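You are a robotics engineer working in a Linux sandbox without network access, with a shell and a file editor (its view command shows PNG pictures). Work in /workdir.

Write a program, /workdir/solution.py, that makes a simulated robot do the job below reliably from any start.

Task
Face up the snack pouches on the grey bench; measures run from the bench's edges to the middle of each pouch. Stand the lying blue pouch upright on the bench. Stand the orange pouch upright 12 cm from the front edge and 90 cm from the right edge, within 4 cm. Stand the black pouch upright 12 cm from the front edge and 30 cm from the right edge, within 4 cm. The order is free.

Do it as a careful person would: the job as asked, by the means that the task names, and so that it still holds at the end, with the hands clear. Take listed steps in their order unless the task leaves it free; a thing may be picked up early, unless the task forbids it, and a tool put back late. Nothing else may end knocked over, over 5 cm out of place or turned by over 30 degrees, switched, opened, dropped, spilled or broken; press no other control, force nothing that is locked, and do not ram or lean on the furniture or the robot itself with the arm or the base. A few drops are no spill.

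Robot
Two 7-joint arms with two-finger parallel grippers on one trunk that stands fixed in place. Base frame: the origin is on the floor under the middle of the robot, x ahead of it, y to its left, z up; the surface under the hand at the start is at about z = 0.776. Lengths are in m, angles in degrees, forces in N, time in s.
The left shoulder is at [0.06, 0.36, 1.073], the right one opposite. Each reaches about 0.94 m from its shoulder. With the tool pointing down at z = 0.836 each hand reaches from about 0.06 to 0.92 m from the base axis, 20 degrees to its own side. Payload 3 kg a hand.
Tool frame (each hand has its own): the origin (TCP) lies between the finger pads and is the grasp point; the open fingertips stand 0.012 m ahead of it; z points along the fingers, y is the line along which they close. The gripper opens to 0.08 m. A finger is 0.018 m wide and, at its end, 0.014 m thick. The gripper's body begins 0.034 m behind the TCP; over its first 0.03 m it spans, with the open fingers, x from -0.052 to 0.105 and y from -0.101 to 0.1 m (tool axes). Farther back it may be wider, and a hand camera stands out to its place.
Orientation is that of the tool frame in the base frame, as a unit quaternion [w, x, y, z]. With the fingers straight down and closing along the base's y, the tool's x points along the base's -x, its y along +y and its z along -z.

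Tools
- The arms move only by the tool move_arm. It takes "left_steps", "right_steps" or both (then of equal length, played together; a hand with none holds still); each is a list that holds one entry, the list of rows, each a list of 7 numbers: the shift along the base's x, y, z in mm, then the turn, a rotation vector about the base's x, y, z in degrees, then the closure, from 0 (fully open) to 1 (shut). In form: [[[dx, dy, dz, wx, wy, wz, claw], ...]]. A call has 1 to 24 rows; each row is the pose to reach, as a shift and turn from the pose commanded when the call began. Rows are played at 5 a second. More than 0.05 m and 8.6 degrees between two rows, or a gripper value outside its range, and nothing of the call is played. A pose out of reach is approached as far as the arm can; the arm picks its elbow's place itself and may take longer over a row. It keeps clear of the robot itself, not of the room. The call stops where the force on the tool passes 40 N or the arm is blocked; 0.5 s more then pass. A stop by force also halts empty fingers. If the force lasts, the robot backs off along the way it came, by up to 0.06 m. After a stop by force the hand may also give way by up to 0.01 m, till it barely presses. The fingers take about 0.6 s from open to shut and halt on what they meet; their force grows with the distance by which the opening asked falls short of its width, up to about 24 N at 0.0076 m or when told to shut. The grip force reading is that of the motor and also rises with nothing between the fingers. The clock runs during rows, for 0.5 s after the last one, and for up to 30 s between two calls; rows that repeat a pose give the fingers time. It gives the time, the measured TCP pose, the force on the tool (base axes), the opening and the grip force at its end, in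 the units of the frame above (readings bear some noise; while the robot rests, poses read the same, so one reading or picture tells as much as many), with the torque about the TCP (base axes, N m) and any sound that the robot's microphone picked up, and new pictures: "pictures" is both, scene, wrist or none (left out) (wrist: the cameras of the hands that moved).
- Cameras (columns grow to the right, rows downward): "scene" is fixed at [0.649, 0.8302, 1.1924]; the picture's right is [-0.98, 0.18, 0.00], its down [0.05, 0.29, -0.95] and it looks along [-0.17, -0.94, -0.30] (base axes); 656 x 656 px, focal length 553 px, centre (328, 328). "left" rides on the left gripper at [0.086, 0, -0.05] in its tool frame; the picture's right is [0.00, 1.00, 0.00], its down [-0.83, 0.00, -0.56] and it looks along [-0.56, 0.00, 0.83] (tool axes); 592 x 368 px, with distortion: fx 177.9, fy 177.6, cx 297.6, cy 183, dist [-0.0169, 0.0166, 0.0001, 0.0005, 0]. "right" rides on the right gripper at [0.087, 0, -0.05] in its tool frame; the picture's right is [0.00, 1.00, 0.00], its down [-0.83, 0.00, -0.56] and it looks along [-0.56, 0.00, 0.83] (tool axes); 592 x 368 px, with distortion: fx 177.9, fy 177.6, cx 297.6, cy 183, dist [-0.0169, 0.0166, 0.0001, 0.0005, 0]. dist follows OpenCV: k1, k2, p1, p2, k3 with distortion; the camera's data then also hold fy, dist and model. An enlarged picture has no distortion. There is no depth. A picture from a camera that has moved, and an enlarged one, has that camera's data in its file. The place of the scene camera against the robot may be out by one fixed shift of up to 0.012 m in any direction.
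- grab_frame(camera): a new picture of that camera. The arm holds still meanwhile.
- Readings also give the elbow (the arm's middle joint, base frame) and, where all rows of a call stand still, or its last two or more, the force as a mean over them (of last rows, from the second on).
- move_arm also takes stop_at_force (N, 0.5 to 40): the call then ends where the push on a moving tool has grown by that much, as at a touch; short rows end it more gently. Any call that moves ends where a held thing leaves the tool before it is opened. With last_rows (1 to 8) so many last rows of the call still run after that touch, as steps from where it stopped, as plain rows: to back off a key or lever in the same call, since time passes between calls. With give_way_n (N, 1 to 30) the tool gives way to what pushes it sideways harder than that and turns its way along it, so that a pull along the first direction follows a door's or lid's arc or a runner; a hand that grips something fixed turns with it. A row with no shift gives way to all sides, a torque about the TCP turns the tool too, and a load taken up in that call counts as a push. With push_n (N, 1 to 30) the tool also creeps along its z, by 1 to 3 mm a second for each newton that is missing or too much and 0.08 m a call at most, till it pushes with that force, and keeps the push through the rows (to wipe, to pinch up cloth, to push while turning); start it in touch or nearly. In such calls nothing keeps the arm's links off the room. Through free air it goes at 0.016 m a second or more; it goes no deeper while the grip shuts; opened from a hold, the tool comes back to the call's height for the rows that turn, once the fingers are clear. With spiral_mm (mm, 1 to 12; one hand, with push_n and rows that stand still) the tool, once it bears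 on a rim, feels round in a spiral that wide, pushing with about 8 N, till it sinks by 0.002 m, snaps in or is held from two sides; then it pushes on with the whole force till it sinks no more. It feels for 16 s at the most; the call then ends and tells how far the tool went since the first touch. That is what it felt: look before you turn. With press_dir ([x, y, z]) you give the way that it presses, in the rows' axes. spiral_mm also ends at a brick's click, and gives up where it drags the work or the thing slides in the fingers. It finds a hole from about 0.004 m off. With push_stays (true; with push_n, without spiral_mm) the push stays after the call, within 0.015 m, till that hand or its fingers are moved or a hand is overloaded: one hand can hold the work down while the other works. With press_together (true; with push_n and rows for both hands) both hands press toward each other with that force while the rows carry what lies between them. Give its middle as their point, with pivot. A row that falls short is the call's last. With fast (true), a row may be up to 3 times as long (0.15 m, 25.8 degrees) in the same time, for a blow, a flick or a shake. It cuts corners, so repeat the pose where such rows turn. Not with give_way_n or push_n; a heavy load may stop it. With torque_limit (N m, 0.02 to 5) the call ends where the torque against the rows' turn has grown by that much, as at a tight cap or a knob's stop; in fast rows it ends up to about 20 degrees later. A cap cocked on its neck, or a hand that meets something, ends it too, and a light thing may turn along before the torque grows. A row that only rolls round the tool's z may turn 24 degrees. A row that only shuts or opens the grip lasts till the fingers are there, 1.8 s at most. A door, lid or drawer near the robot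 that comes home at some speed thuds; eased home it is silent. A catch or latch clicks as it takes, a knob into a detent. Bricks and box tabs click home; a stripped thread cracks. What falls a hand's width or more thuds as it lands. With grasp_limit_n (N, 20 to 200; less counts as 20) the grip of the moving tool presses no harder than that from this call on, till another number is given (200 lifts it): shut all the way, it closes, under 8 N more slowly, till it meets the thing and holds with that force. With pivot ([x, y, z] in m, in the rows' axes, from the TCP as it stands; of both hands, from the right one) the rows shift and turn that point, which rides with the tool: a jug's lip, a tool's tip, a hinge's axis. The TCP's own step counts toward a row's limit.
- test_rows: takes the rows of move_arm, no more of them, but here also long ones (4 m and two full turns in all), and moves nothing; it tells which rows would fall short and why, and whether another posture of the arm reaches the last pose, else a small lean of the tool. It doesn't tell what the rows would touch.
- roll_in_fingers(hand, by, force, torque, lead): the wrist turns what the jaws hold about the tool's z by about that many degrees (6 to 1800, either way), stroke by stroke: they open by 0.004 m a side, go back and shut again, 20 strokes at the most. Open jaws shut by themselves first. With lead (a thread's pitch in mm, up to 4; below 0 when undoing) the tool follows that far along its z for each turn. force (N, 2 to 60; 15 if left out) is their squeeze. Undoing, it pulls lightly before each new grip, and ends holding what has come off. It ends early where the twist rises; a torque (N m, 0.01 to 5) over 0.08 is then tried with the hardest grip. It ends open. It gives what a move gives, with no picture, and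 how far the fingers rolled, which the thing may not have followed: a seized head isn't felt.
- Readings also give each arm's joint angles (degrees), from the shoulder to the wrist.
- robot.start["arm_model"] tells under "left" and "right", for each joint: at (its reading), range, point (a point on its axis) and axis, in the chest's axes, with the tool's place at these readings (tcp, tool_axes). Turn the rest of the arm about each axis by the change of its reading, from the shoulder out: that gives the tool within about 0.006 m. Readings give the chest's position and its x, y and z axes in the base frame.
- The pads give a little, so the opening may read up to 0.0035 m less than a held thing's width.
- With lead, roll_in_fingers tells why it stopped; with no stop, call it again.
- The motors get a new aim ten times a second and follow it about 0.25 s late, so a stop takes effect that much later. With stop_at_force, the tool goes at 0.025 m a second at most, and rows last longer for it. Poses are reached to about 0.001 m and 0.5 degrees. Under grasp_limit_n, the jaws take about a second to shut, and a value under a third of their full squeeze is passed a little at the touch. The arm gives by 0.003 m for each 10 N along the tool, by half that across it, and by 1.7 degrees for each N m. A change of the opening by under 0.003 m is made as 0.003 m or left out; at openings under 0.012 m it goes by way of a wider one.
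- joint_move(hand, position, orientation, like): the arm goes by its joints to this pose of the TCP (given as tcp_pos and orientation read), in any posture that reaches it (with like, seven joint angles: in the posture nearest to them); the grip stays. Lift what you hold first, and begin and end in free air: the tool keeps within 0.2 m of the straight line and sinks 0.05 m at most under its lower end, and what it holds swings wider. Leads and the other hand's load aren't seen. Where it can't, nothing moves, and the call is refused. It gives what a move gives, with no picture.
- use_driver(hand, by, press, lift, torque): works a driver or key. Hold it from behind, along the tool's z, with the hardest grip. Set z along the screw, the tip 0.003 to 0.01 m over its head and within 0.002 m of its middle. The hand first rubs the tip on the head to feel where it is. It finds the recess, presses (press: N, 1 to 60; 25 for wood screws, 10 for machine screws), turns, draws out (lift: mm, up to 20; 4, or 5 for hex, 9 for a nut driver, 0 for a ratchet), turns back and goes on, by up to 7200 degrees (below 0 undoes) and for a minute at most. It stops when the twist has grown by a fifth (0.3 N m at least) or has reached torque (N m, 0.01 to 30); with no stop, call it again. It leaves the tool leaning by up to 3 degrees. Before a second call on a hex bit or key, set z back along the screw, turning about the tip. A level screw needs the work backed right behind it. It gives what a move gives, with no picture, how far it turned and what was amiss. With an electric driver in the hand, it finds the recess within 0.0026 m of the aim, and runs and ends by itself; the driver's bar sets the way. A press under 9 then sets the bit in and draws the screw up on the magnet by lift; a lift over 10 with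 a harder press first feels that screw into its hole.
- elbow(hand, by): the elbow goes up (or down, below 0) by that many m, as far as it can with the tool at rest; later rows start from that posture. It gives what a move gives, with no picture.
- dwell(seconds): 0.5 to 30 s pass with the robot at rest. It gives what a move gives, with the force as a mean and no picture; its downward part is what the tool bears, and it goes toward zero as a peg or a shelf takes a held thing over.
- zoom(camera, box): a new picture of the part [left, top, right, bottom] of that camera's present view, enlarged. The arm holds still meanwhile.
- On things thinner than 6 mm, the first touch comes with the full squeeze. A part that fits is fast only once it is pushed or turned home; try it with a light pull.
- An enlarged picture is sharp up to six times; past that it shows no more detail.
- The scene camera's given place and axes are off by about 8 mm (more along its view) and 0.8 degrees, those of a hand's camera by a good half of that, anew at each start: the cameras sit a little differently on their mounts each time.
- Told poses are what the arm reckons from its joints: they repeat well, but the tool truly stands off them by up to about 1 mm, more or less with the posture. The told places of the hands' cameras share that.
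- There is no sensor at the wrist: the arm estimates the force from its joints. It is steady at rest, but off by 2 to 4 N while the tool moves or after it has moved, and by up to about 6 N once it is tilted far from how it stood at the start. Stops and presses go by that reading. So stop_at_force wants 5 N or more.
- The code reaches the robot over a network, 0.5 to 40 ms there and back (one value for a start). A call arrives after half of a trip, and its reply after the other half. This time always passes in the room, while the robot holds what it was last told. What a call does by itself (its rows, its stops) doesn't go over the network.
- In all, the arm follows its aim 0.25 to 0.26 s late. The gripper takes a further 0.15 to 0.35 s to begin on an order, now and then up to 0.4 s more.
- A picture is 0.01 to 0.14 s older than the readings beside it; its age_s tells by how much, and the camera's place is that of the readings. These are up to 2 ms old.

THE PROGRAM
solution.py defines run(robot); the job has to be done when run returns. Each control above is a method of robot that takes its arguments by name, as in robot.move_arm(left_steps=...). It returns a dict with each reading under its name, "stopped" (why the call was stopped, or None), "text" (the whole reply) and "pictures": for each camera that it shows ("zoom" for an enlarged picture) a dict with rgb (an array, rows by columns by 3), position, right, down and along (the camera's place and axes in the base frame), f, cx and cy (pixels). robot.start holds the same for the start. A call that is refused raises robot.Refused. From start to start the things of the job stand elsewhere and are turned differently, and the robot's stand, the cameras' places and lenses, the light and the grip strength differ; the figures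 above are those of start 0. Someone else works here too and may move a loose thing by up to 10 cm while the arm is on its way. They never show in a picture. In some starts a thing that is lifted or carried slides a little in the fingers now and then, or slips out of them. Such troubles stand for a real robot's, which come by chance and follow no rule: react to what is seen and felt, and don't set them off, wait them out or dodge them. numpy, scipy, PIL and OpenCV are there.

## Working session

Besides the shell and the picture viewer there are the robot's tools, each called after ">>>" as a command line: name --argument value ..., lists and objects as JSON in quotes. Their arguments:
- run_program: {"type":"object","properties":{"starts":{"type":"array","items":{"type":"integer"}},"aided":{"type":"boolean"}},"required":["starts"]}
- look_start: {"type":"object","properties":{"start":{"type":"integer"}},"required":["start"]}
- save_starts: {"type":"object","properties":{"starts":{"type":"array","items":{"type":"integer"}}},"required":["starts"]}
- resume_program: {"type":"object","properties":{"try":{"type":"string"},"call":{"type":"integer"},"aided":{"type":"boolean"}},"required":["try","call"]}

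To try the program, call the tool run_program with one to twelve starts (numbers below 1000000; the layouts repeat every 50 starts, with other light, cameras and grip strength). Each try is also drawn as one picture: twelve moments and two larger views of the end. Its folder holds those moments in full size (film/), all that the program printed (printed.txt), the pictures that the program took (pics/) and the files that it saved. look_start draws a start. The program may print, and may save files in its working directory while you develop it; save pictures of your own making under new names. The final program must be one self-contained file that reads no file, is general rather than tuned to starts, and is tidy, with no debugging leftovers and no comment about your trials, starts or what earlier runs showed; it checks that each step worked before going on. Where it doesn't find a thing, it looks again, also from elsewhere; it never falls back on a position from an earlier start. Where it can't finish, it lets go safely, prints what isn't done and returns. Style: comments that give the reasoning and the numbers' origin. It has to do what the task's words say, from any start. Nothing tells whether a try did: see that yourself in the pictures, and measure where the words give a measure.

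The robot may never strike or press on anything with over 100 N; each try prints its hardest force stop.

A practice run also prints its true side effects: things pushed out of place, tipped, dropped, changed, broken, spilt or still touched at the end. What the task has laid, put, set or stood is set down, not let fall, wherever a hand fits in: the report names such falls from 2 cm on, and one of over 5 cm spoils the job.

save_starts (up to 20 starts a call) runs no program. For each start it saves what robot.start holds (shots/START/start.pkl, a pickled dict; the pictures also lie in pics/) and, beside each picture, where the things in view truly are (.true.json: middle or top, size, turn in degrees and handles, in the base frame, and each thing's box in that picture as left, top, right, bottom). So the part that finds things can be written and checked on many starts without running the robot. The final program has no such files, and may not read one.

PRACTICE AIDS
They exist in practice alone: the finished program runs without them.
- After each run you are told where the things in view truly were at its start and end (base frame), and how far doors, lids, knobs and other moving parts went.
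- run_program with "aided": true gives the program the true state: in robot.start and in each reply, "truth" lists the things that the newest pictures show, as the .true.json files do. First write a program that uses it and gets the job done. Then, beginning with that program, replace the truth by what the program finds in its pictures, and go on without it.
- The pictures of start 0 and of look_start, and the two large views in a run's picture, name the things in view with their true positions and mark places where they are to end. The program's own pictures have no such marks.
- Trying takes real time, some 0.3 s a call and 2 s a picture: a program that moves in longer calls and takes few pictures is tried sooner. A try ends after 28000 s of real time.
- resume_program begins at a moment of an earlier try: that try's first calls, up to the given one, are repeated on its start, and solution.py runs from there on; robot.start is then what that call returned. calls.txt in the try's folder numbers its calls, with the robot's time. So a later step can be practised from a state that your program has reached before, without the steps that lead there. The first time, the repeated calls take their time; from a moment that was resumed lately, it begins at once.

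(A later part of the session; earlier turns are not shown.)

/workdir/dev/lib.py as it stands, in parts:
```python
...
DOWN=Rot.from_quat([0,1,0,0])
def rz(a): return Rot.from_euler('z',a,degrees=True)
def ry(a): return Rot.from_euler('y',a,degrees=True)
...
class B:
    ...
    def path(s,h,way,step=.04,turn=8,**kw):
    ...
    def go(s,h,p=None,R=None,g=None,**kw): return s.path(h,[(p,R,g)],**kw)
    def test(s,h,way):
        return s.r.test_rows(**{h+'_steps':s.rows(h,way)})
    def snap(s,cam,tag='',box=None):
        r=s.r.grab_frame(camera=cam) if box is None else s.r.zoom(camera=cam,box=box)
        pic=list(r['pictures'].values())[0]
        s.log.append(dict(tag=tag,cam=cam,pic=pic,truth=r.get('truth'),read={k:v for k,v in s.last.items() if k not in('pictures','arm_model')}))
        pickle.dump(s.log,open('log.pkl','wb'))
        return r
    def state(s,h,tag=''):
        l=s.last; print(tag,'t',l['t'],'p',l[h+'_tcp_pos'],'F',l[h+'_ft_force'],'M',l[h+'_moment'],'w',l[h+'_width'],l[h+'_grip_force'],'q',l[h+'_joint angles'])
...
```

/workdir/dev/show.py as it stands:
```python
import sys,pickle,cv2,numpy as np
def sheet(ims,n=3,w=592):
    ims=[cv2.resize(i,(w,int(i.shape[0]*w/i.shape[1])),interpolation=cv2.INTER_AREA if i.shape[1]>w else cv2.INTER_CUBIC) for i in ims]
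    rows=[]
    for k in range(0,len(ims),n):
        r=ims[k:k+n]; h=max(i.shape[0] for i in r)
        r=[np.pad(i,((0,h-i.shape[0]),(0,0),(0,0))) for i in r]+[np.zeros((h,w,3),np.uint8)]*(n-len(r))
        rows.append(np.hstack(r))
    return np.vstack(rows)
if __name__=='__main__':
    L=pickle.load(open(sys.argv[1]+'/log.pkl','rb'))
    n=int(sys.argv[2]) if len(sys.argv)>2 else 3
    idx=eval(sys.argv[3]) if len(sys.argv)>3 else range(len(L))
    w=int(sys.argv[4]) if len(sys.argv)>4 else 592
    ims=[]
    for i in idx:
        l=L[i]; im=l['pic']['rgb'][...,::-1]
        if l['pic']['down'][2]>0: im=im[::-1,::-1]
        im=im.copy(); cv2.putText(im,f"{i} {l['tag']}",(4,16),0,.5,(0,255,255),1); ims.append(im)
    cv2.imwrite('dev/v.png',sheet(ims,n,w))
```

View /workdir/dev/v.png

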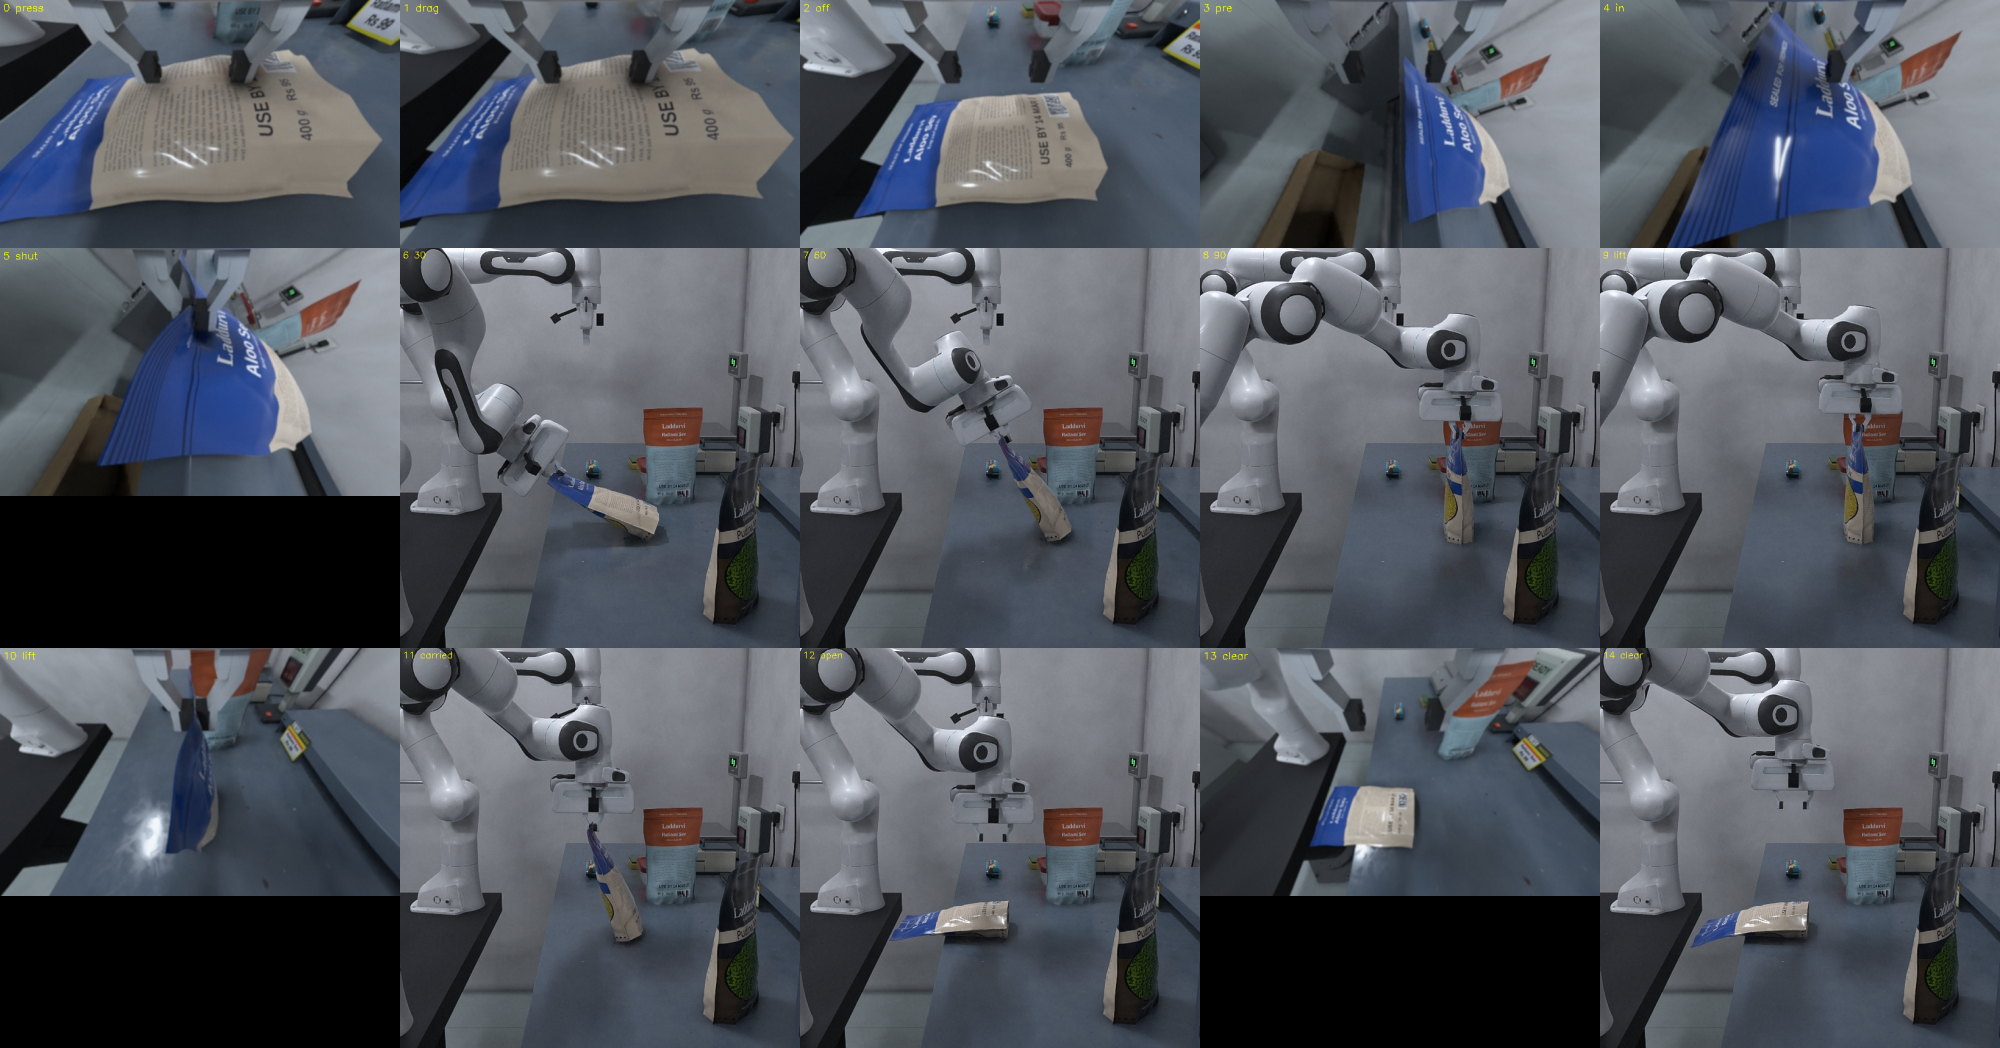

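```bash
cd /workdir; sed -i "s/pickle.dump(s.log,open('log.pkl','wb'))/pickle.dump(s.log,open('log.pkl','wb'))/" dev/lib.py
cat > dev/e5.py <<'E'
def run(robot):
    b=B(robot); Z=.776
    T={}
    def upd(r):
        for t in r['truth']: T[t['name'].split()[0]]=t
    upd(robot.start)
    c=np.array(T['aloo']['centre']); xe=c[0]-.199; ye=c[1]-.57
    def rep(tag,name,h,cams):
        b.state(h,tag)
        for k in cams: upd(b.snap(k,tag))
        print('   ',T[name])
    home={'left':[xe+.03,ye+.9,1.28],'right':[xe+.03,ye+.28,1.28]}
    for h in home: b.go(h,home[h],DOWN)
    rep('survey','aloo','right',('left','right'))
    for name,h,o,gy,sg in(('ratlami','left','right',.9,-1),('pudina','right','left',.3,1)):
        t=T[name]; c=np.array(t['centre']); turn=(-90-t['yaw']+180)%360-180
        best=None
        for lean in(0,8,16,24):
          for fin in(90*sg,-90*sg):
            for tn in(turn,turn-360*np.sign(turn)):
                a=fin-tn
                if not -110<a*sg<205 or best: continue
                Rg=ry(-lean)*rz(a)*DOWN; P=np.array([c[0],c[1],1.037])
                way=[(np.array(home[h]),rz(a/2)*DOWN,0),(P+[0,0,.07],Rg,0),(P,Rg,0)]
                r=b.test(h,way); print(lean,a,r['text'])
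                if 'every' in r['text']: best=(a,fin,Rg)
        a,fin,Rg=best
        b.path(h,[(np.array(home[h]),rz(a/2)*DOWN,0),(P+[-.08,0,.13],Rg,0),(P+[0,0,.07],Rg,0)]); rep('pre',name,h,(h,o))
        if np.linalg.norm(np.array(T[name]['centre'])[:2]-P[:2])>.01:
            print('MOVED'); P[:2]=T[name]['centre'][:2]; b.go(h,P+[0,0,.07])
        b.go(h,P,step=.02); rep('around',name,h,(h,))
        b.path(h,[(None,None,1)]*2); b.state(h,'shut')
        b.go(h,P+[0,0,.025],step=.0125); rep('lift',name,h,(h,o))
        G=np.array([xe+.12,ye+gy,1.037]); mid=(P+G)/2+[0,0,.025]
        b.path(h,[(mid,rz(a)*DOWN,None),(mid*.5+G*.5+[0,0,.0125],rz((a+fin)/2)*DOWN,None),(G+[0,0,.025],rz(fin)*DOWN,None)]+[(None,None,None)]*5,step=.015); rep('carried',name,h,(h,o))
        b.go(h,G,step=.005); rep('down',name,h,(h,o))
        b.go(h,g=.5); b.go(h,g=0);  rep('open',name,h,(h,))
        b.go(h,G+[0,0,.08],step=.02); rep('clear',name,h,(h,o))
        b.go(h,home[h],DOWN)
    h='right'; V=rz(90)*DOWN; name='aloo'; o='left'
    c=np.array(T[name]['centre'])
    b.go(h,[c[0]-.03,c[1],1.15],V,.3)
    b.go(h,[c[0]+.04,c[1],.90]); rep('above',name,h,(h,o))
    c=np.array(T[name]['centre'])
    b.go(h,[c[0]+.04,c[1],.875])
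    b.go(h,[c[0]+.04,c[1],.83],stop_at_force=6)
    b.go(h,b.p[h]+[xe+.088-c[0],0,0],step=.01)
    b.go(h,b.p[h]+[0,0,.06]); rep('off',name,h,(h,o))
    top=np.mean(T[name]['corners'][2:],0)
    th=35; R=ry(-(90-th))*V
    G=np.array([top[0]+.03,top[1],Z+.012])
    b.go(h,[xe-.06,top[1],.92],R,.4)
    b.go(h,G+[-.06,0,0]); rep('pre',name,h,(h,o))
    b.go(h,G,step=.015)
    b.path(h,[(None,None,1),(None,None,1)]); b.state(h,'shut')
    piv=np.array([top[0]+.283,top[1],Z]); L=.26
    way=[]
    for a in range(5,91,5):
        r=np.radians(a); off=.037*min(1,a/45)
        p=piv+L*np.array([-np.cos(r),0,np.sin(r)])+off*np.array([np.sin(r),0,np.cos(r)])+[0,0,.012*(1-a/90)+.03*(a/90)**2]
        way.append((p,ry(-(90-max(th,a)))*V,None))
    b.path(h,way,step=.02); rep('90',name,h,(h,o))
    G=np.array([xe+.12,ye+.6,1.037])
    b.path(h,[(G+[0,0,.03],None,None)]+[(None,None,None)]*5,step=.015); rep('carried',name,h,(h,o))
    b.go(h,G,step=.005); rep('down',name,h,(h,o))
    b.go(h,g=.5); b.go(h,g=0); b.state(h,'open')
    b.go(h,G+[0,0,.08],step=.02); rep('clear',name,h,(h,o))
    b.go(h,home[h],DOWN); rep('final',name,h,(h,o,'scene'))
    print(T)
E
cat dev/lib.py dev/e5.py > solution.py
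```

```text
(no output)
```

>>> run_program --starts '[4,3,5]' --aided true

```text
start 4: the program ran to its end; ended at 97 s after 87 calls; force stops 0; side effects: aloo fallen was dropped, not set down; aloo sev pouch was let fall 9 cm into its place; picture: runs/008_start4/film.png
truly, at the start (base frame, m): aloo sev pouch middle [0.549, 0.03, 0.814], turned -90.0 degrees; filling bench top [0.75, 0.31, 0.776], turned -90.0 degrees; ratlami sev pouch middle [0.707, 0.305, 0.917], turned -170.0 degrees; pudina mix pouch middle [0.727, -0.357, 0.917], turned 53.0 degrees; lid middle [0.675, 0.515, 0.835], turned -88.0 degrees; food box middle [0.675, 0.515, 0.806], turned -88.0 degrees; vanilla round pack middle [0.47, 0.6, 0.798], turned -90.0 degrees
truly, at the end (base frame, m): aloo sev pouch middle [0.41, 0.028, 0.799]; filling bench top [0.75, 0.31, 0.776], turned -90.0 degrees; ratlami sev pouch middle [0.549, 0.363, 0.917]; pudina mix pouch middle [0.463, -0.242, 0.917]
truly, parts that move: scanner clear key slides from 0 (shut) to 3 (open) mm: -0 at the start, -0 to -0 on the way, -0 at the end; print key slides from 0 (shut) to 3 (open) mm: -0 at the start, -0 to -0 on the way, -0 at the end; label printer switch slides from 0 (shut) to 12 (open) mm: 12 at the start, 12 to 12 on the way, 12 at the end
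]
clear t 93.7 p [0.4697, 0.0602, 1.1167] F [0.2, -1.0, 1.1] M [-0.08, 0.13, 0.0] w 0.08 0.1 q [76.3, -5.1, -24.2, 125.4, -51.7, 44.4, -4.3]
    {'name': 'aloo sev pouch', 'centre': [0.41, 0.028, 0.799], 'corners': [[0.55, -0.05, 0.814], [0.549, 0.108, 0.814], [0.279, 0.115, 0.759], [0.28, -0.063, 0.753]], 'top_z': 0.848}
final t 97.0 p [0.3798, -0.2595, 1.2796] F [0.9, 1.2, -0.2] M [-0.29, 0.15, 0.0] w 0.08 0.0 q [59.9, -44.5, -25.5, 122.4, -17.7, 98.5, 38.4]
    {'name': 'aloo sev pouch', 'centre': [0.41, 0.028, 0.799], 'corners': [[0.55, -0.05, 0.814], [0.549, 0.108, 0.814], [0.279, 0.115, 0.759], [0.28, -0.063, 0.753]], 'top_z': 0.848}
{'aloo': {'name': 'aloo sev pouch', 'centre': [0.41, 0.028, 0.799], 'corners': [[0.55, -0.05, 0.814], [0.549, 0.108, 0.814], [0.279, 0.115, 0.759], [0.28, -0.063, 0.753]], 'top_z': 0.848}, 'filling': {'name': 'filling bench', 'top': [0.75, 0.31, 0.776], 'size': [1.68, 0.78], 'yaw': -90.0}, 'ratlami': {'name': 'ratlami sev pouch', 'centre': [0.549, 0.363, 0.917], 'corners': [[0.55, 0.27, 1.058], [0.547, 0.455, 1.029], [0.54, 0.455, 1.058], [0.547, 0.271, 1.058]], 'top_z': 1.058}, 'pudina': {'name': 'pudina mix pouch', 'centre': [0.463, -0.242, 0.917], 'corners': [[0.507, -0.198, 0.82], [0.45, -0.143, 1.056], [0.437, -0.328, 1.058], [0.496, -0.302, 0.777]], 'top_z': 1.058}, 'lid': {'name': 'lid', 'centre': [0.675, 0.515, 0.835], 'size': [0.17, 0.098, 0.017], 'yaw': -88.0, 'tilt': 0, 'foot_top_z': [0.827, 0.844]}, 'food': {'name': 'food box', 'centre': [0.675, 0.515, 0.806], 'size': [0.162, 0.09, 0.061], 'yaw': -88.0, 'tilt': 0, 'foot_top_z': [0.776, 0.837]}, 'vanilla': {'name': 'vanilla round pack', 'centre': [0.47, 0.6, 0.798], 'size': [0.135, 0.047, 0.044], 'yaw': -90.0, 'tilt': 0, 'foot_top_z': [0.776, 0.82]}, 'price': {'name': 'price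 card', 'centre': [0.944, 0.25, 0.832], 'size': [0.108, 0.082, 0.003], 'yaw': -90.0, 'tilt': 90, 'foot_top_z': [0.791, 0.873]}, 'scanner': {'name': 'scanner clear key', 'centre': [0.94, 0.45, 0.803], 'handles': [[0.94, 0.45, 0.807]], 'moves': 'slides', 'axis': [0.0, 0.0, -1.0], 'now': -0.0, 'shut_open': [0.0, 0.003]}, 'print': {'name': 'print key', 'centre': [0.81, 0.635, 0.866], 'handles': [[0.81, 0.635, 0.87]], 'moves': 'slides', 'axis': [0.0, 0.0, -1.0], 'now': -0.0, 'shut_open': [0.0, 0.003]}, 'label': {'name': 'label printer switch', 'centre': [0.81, 0.698, 0.868], 'handles': [[0.81, 0.698, 0.869]], 'moves': 'slides', 'axis': [0.0, -1.0, 0.0], 'now': 0.012, 'shut_open': [0.0, 0.012]}}

start 3: the program ran to its end; ended at 93 s after 86 calls; force stops 0; side effects: none; picture: runs/008_start3/film.png
truly, at the start (base frame, m): aloo sev pouch middle [0.649, 0.03, 0.814], turned -90.0 degrees; ratlami sev pouch middle [0.788, 0.256, 0.917], turned -55.0 degrees; pudina mix pouch middle [0.828, -0.232, 0.917], turned -131.0 degrees; lid middle [0.775, 0.515, 0.835], turned -88.0 degrees; vanilla round pack middle [0.57, 0.6, 0.798], turned -90.0 degrees; food box middle [0.775, 0.515, 0.806], turned -88.0 degrees
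truly, at the end (base frame, m): aloo sev pouch middle [0.558, 0.06, 0.916]; filling bench top [0.85, 0.31, 0.776], turned -90.0 degrees; ratlami sev pouch middle [0.572, 0.371, 0.917]; pudina mix pouch middle [0.658, -0.217, 0.917]
truly, parts that move: scanner clear key slides from 0 (shut) to 3 (open) mm: -0 at the start, -0 to -0 on the way, -0 at the end; print key slides from 0 (shut) to 3 (open) mm: -0 at the start, -0 to -0 on the way, -0 at the end
.547, 0.151, 1.014], [0.567, -0.026, 1.03]], 'top_z': 1.059}
open t 87.9 p [0.5693, 0.0593, 1.0363] F [0.2, -0.7, -0.1] M [0.13, 0.11, -0.04] w 0.0796 0.0 q [30.4, 21.7, 10.4, 94.4, -3.9, 64.9, -48.2]
clear t 89.5 p [0.5695, 0.0587, 1.1152] F [0.0, -0.9, -1.0] M [0.1, -0.16, -0.01] w 0.0796 0.0 q [30.2, 19.4, 11.0, 86.1, -3.4, 75.4, -48.6]
    {'name': 'aloo sev pouch', 'centre': [0.558, 0.06, 0.916], 'corners': [[0.6, 0.0, 0.777], [0.578, 0.13, 0.806], [0.527, 0.147, 1.028], [0.545, -0.036, 1.056]], 'top_z': 1.058}
final t 92.6 p [0.4791, -0.2614, 1.2788] F [0.2, -1.3, -1.9] M [0.18, 0.09, -0.13] w 0.0796 0.0 q [13.5, -21.9, -0.5, 111.1, 0.5, 90.6, 13.5]
    {'name': 'aloo sev pouch', 'centre': [0.558, 0.06, 0.916], 'corners': [[0.6, 0.0, 0.777], [0.578, 0.13, 0.806], [0.527, 0.147, 1.028], [0.545, -0.036, 1.056]], 'top_z': 1.058}
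{'aloo': {'name': 'aloo sev pouch', 'centre': [0.558, 0.06, 0.916], 'corners': [[0.6, 0.0, 0.777], [0.578, 0.13, 0.806], [0.527, 0.147, 1.028], [0.545, -0.036, 1.056]], 'top_z': 1.058}, 'ratlami': {'name': 'ratlami sev pouch', 'centre': [0.572, 0.371, 0.917], 'corners': [[0.58, 0.279, 1.058], [0.565, 0.464, 1.029], [0.559, 0.464, 1.058], [0.575, 0.281, 1.014]], 'top_z': 1.059}, 'pudina': {'name': 'pudina mix pouch', 'centre': [0.658, -0.217, 0.917], 'corners': [[0.707, -0.265, 0.777], [0.687, -0.162, 0.82], [0.617, -0.127, 1.057], [0.659, -0.307, 1.058]], 'top_z': 1.058}, 'lid': {'name': 'lid', 'centre': [0.775, 0.515, 0.835], 'size': [0.17, 0.098, 0.017], 'yaw': -88.0, 'tilt': 0, 'foot_top_z': [0.827, 0.844]}, 'vanilla': {'name': 'vanilla round pack', 'centre': [0.57, 0.6, 0.798], 'size': [0.135, 0.047, 0.044], 'yaw': -90.0, 'tilt': 0, 'foot_top_z': [0.776, 0.82]}, 'food': {'name': 'food box', 'centre': [0.775, 0.515, 0.806], 'size': [0.162, 0.09, 0.061], 'yaw': -88.0, 'tilt': 0, 'foot_top_z': [0.776, 0.837]}, 'filling': {'name': 'filling bench', 'top': [0.85, 0.31, 0.776], 'size': [1.68, 0.78], 'yaw': -90.0}, 'price': {'name': 'price card', 'centre': [1.044, 0.25, 0.832], 'size': [0.108, 0.082, 0.003], 'yaw': -90.0, 'tilt': 90, 'foot_top_z': [0.791, 0.873]}, 'scanner': {'name': 'scanner clear key', 'centre': [1.04, 0.45, 0.803], 'handles': [[1.04, 0.45, 0.807]], 'moves': 'slides', 'axis': [0.0, 0.0, -1.0], 'now': -0.0, 'shut_open': [0.0, 0.003]}, 'print': {'name': 'print key', 'centre': [0.91, 0.635, 0.866], 'handles': [[0.91, 0.635, 0.87]], 'moves': 'slides', 'axis': [0.0, 0.0, -1.0], 'now': -0.0, 'shut_open': [0.0, 0.003]}}

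start 5: the program ran to its end; ended at 93 s after 88 calls; force stops 2, the hardest at 40 N; side effects: none; picture: runs/008_start5/film.png
truly, at the start (base frame, m): aloo sev pouch middle [0.599, -0.02, 0.814], turned -90.0 degrees; filling bench top [0.8, 0.26, 0.776], turned -90.0 degrees; ratlami sev pouch middle [0.664, 0.248, 0.917], turned 148.0 degrees; pudina mix pouch middle [0.775, -0.49, 0.917], turned -18.0 degrees; lid middle [0.725, 0.465, 0.835], turned -88.0 degrees; food box middle [0.725, 0.465, 0.806], turned -88.0 degrees; vanilla round pack middle [0.52, 0.55, 0.798], turned -90.0 degrees
truly, at the end (base frame, m): aloo sev pouch middle [0.499, 0.061, 0.799]; filling bench top [0.8, 0.26, 0.776], turned -90.0 degrees; ratlami sev pouch middle [0.607, 0.311, 0.917]; pudina mix pouch middle [0.534, -0.355, 0.917]
truly, parts that move: print key slides from 0 (shut) to 3 (open) mm: -0 at the start, -0 to -0 on the way, -0 at the end; scanner clear key slides from 0 (shut) to 3 (open) mm: -0 at the start, -0 to -0 on the way, -0 at the end
 [0.358, 0.152, 0.775], [0.363, -0.033, 0.763]], 'top_z': 0.848}
open t 87.9 p [0.5203, 0.0105, 1.0377] F [0.2, 0.0, 0.6] M [0.22, 0.2, 0.31] w 0.08 0.0 q [37.0, 8.0, 2.2, 114.0, -2.1, 55.9, -49.6]
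clear t 89.4 p [0.5197, 0.0104, 1.1174] F [-1.1, 0.4, 0.4] M [0.05, 0.06, -0.23] w 0.08 0.1 q [36.6, 4.4, 2.8, 106.7, -1.8, 66.8, -50.0]
    {'name': 'aloo sev pouch', 'centre': [0.499, 0.061, 0.799], 'corners': [[0.639, -0.018, 0.814], [0.64, 0.139, 0.813], [0.358, 0.152, 0.775], [0.363, -0.033, 0.763]], 'top_z': 0.848}
final t 92.5 p [0.4291, -0.31, 1.2804] F [-0.7, 0.3, 0.9] M [0.3, 0.23, -0.1] w 0.08 0.1 q [17.3, -31.8, -6.9, 118.6, -3.0, 93.0, 11.8]
    {'name': 'aloo sev pouch', 'centre': [0.499, 0.061, 0.799], 'corners': [[0.639, -0.018, 0.814], [0.64, 0.139, 0.813], [0.358, 0.152, 0.775], [0.363, -0.033, 0.763]], 'top_z': 0.848}
{'aloo': {'name': 'aloo sev pouch', 'centre': [0.499, 0.061, 0.799], 'corners': [[0.639, -0.018, 0.814], [0.64, 0.139, 0.813], [0.358, 0.152, 0.775], [0.363, -0.033, 0.763]], 'top_z': 0.848}, 'filling': {'name': 'filling bench', 'top': [0.8, 0.26, 0.776], 'size': [1.68, 0.78], 'yaw': -90.0}, 'ratlami': {'name': 'ratlami sev pouch', 'centre': [0.607, 0.311, 0.917], 'corners': [[0.651, 0.232, 1.013], [0.597, 0.38, 0.777], [0.551, 0.386, 1.057], [0.641, 0.225, 1.054]], 'top_z': 1.058}, 'pudina': {'name': 'pudina mix pouch', 'centre': [0.534, -0.355, 0.917], 'corners': [[0.583, -0.317, 0.82], [0.536, -0.254, 1.056], [0.5, -0.437, 1.059], [0.559, -0.419, 0.777]], 'top_z': 1.059}, 'lid': {'name': 'lid', 'centre': [0.725, 0.465, 0.835], 'size': [0.17, 0.098, 0.017], 'yaw': -88.0, 'tilt': 0, 'foot_top_z': [0.827, 0.844]}, 'food': {'name': 'food box', 'centre': [0.725, 0.465, 0.806], 'size': [0.162, 0.09, 0.061], 'yaw': -88.0, 'tilt': 0, 'foot_top_z': [0.776, 0.837]}, 'vanilla': {'name': 'vanilla round pack', 'centre': [0.52, 0.55, 0.798], 'size': [0.135, 0.047, 0.044], 'yaw': -90.0, 'tilt': 0, 'foot_top_z': [0.776, 0.82]}, 'price': {'name': 'price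 card', 'centre': [0.994, 0.2, 0.832], 'size': [0.108, 0.082, 0.003], 'yaw': -90.0, 'tilt': 90, 'foot_top_z': [0.791, 0.873]}, 'scanner': {'name': 'scanner clear key', 'centre': [0.99, 0.4, 0.803], 'handles': [[0.99, 0.4, 0.807]], 'moves': 'slides', 'axis': [0.0, 0.0, -1.0], 'now': -0.0, 'shut_open': [0.0, 0.003]}, 'print': {'name': 'print key', 'centre': [0.86, 0.585, 0.866], 'handles': [[0.86, 0.585, 0.87]], 'moves': 'slides', 'axis': [0.0, 0.0, -1.0], 'now': -0.0, 'shut_open': [0.0, 0.003]}}
```

```bash
cd /workdir; ls runs; grep -h -E "STOP|MOVED|Error" runs/00[89]*/printed.txt runs/010*/printed.txt
```

```text
002_start1
004_start0
005_start4
006_start4
007_start4
008_start3
008_start4
008_start5
STOP right 0.0247 stopped in row 2 (right hand): the force on the tool changed by as much as was asked; the commanded pose now lies on the row's line, as far along as the tool got
STOP right 0.0233 stopped in row 2 (right hand): the force on the tool changed by as much as was asked; the commanded pose now lies on the row's line, as far along as the tool got
STOP right 0.0518 stopped in row 20 (right hand): the held thing left the tool; the commanded pose is now the measured one
STOP right 0.0238 stopped in row 2 (right hand): the force on the tool changed by as much as was asked; the commanded pose now lies on the row's line, as far along as the tool got
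STOP right 0.035 stopped in row 5 (right hand): the force on the tool passed its limit at 40 N (the readings are from after the stop); the commanded pose is now the measured one
STOP right 0.0812 stopped in row 3 (right hand): the force on the tool passed its limit at 40 N (the readings are from after the stop); the commanded pose is now the measured one
STOP right 0.0137 Nonegrep: runs/010*/printed.txt: No such file or directory
```

```bash
cd /workdir; cat > dev/pr.sh <<'E'
sed -E "s/'name': '[a-z ]*', //; s/'centre'/c/; s/ M \[[^]]*\]//; s/ q \[[^]]*\]//; s/'corners': \[.*\]\], //" $1/printed.txt | grep -v "^{" | awk '/^    /{printf "%s",$0; next}{printf "\n%s",$0}' | cut -c1-220
E
bash dev/pr.sh runs/008_start4;  python3 dev/show.py runs/008_start4 6 "range(2,38)" 330
```

```text
survey t 4.3 p [0.3798, -0.2598, 1.2792] F [0.9, 0.8, 0.2] w 0.08 0.1    {c: [0.549, 0.03, 0.814], 'size': [0.185, 0.076, 0.283], 'yaw': -90.0, 'tilt': 90, 'foot_top_z': [0.776, 0.852]}
0 -170.0 every row is in reach
pre t 11.3 p [0.706, 0.3056, 1.1076] F [0.8, -1.4, -0.1] w 0.08 0.1    {c: [0.707, 0.305, 0.917], 'size': [0.185, 0.08, 0.283], 'yaw': -170.0, 'tilt': 0, 'foot_top_z': [0.776, 1.059]}
around t 12.9 p [0.7065, 0.3051, 1.0377] F [0.0, 0.6, 1.5] w 0.08 0.0    {c: [0.707, 0.305, 0.917], 'size': [0.185, 0.08, 0.283], 'yaw': -170.0, 'tilt': 0, 'foot_top_z': [0.776, 1.059]}
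shut t 15.2 p [0.7064, 0.305, 1.0378] F [0.1, 0.2, 2.3] w 0.0016 32.7
lift t 16.1 p [0.7066, 0.3049, 1.0608] F [0.1, -0.5, -4.7] w 0.0016 33.1    {c: [0.706, 0.305, 0.919], 'top_z': 1.068}
carried t 22.4 p [0.4703, 0.36, 1.0625] F [2.5, -0.2, -2.9] w 0.0014 33.2    {c: [0.505, 0.359, 0.922], 'top_z': 1.07}
down t 24.0 p [0.47, 0.3602, 1.0384] F [1.4, 0.0, 2.7] w 0.0014 32.8    {c: [0.512, 0.359, 0.914], 'top_z': 1.047}
open t 26.5 p [0.4697, 0.36, 1.0374] F [1.4, 1.0, 1.6] w 0.08 0.0    {c: [0.546, 0.363, 0.917], 'top_z': 1.058}
clear t 28.1 p [0.4697, 0.36, 1.1174] F [1.1, 0.1, -0.5] w 0.08 0.1    {c: [0.55, 0.363, 0.917], 'top_z': 1.058}
0 53.0 every row is in reach
pre t 35.6 p [0.7266, -0.357, 1.1076] F [0.5, -0.2, -0.5] w 0.08 0.0    {c: [0.727, -0.357, 0.917], 'size': [0.185, 0.078, 0.282], 'yaw': 53.0, 'tilt': 0, 'foot_top_z': [0.776, 1.058]}
around t 37.0 p [0.7266, -0.3576, 1.0371] F [0.3, -0.6, 0.4] w 0.08 0.1    {c: [0.727, -0.357, 0.917], 'size': [0.185, 0.078, 0.282], 'yaw': 53.0, 'tilt': 0, 'foot_top_z': [0.776, 1.058]}
shut t 39.6 p [0.7267, -0.3571, 1.037] F [0.1, 0.0, 0.9] w 0.0009 33.1
lift t 40.5 p [0.7265, -0.3566, 1.0602] F [-0.2, 0.4, -4.0] w 0.0 24.2    {c: [0.713, -0.368, 0.933], 'top_z': 1.089}
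carried t 48.3 p [0.4706, -0.2399, 1.0611] F [0.8, 1.8, -3.2] w 0.0 23.0    {c: [0.47, -0.238, 0.931], 'top_z': 1.078}
down t 50.0 p [0.4701, -0.24, 1.0386] F [-1.1, 0.5, 2.0] w 0.0 23.6    {c: [0.468, -0.239, 0.916], 'top_z': 1.061}
open t 53.0 p [0.4699, -0.2401, 1.0383] F [-0.9, 0.3, 0.9] w 0.08 0.1    {c: [0.463, -0.242, 0.917], 'top_z': 1.058}
clear t 54.6 p [0.4698, -0.2401, 1.1169] F [-0.2, 0.6, 0.1] w 0.08 0.0    {c: [0.463, -0.242, 0.917], 'top_z': 1.058}
above t 63.2 p [0.5886, 0.03, 0.9] F [0.1, 2.1, 1.5] w 0.055 0.1    {c: [0.549, 0.03, 0.814], 'size': [0.185, 0.076, 0.283], 'yaw': -90.0, 'tilt': 90, 'foot_top_z': [0.776, 0.852]}
STOP right 0.0233 stopped in row 2 (right hand): the force on the tool changed by as much as was asked; the commanded pose now lies on the row's line, as far along as the tool got
off t 70.0 p [0.4782, 0.0303, 0.9122] F [1.1, 0.2, -1.6] w 0.055 0.2    {c: [0.442, 0.031, 0.799], 'top_z': 0.848}
pre t 73.4 p [0.2725, 0.0316, 0.7903] F [1.9, 1.1, 0.2] w 0.049 0.1    {c: [0.442, 0.031, 0.799], 'top_z': 0.848}
shut t 80.6 p [0.3332, 0.0309, 0.7913] F [1.6, 0.2, 1.6] w 0.002 9.4
STOP right 0.0518 stopped in row 20 (right hand): the held thing left the tool; the commanded pose is now the measured one
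90 t 85.0 p [0.4417, 0.0319, 1.0128] F [1.5, -1.1, -0.3] w 0.0 0.1    {c: [0.41, 0.028, 0.799], 'top_z': 0.849}
carried t 87.7 p [0.4698, 0.0597, 1.0666] F [0.2, -0.5, 1.0] w 0.0 0.0    {c: [0.41, 0.028, 0.799], 'top_z': 0.848}
down t 89.8 p [0.4697, 0.06, 1.0365] F [0.1, -0.3, 2.7] w 0.0 0.1    {c: [0.41, 0.028, 0.799], 'top_z': 0.848}
open t 92.2 p [0.4697, 0.06, 1.0366] F [0.1, -0.3, 2.7] w 0.08 0.1
clear t 93.7 p [0.4697, 0.0602, 1.1167] F [0.2, -1.0, 1.1] w 0.08 0.1    {c: [0.41, 0.028, 0.799], 'top_z': 0.848}
final t 97.0 p [0.3798, -0.2595, 1.2796] F [0.9, 1.2, -0.2] w 0.08 0.0    {c: [0.41, 0.028, 0.799], 'top_z': 0.848}
```

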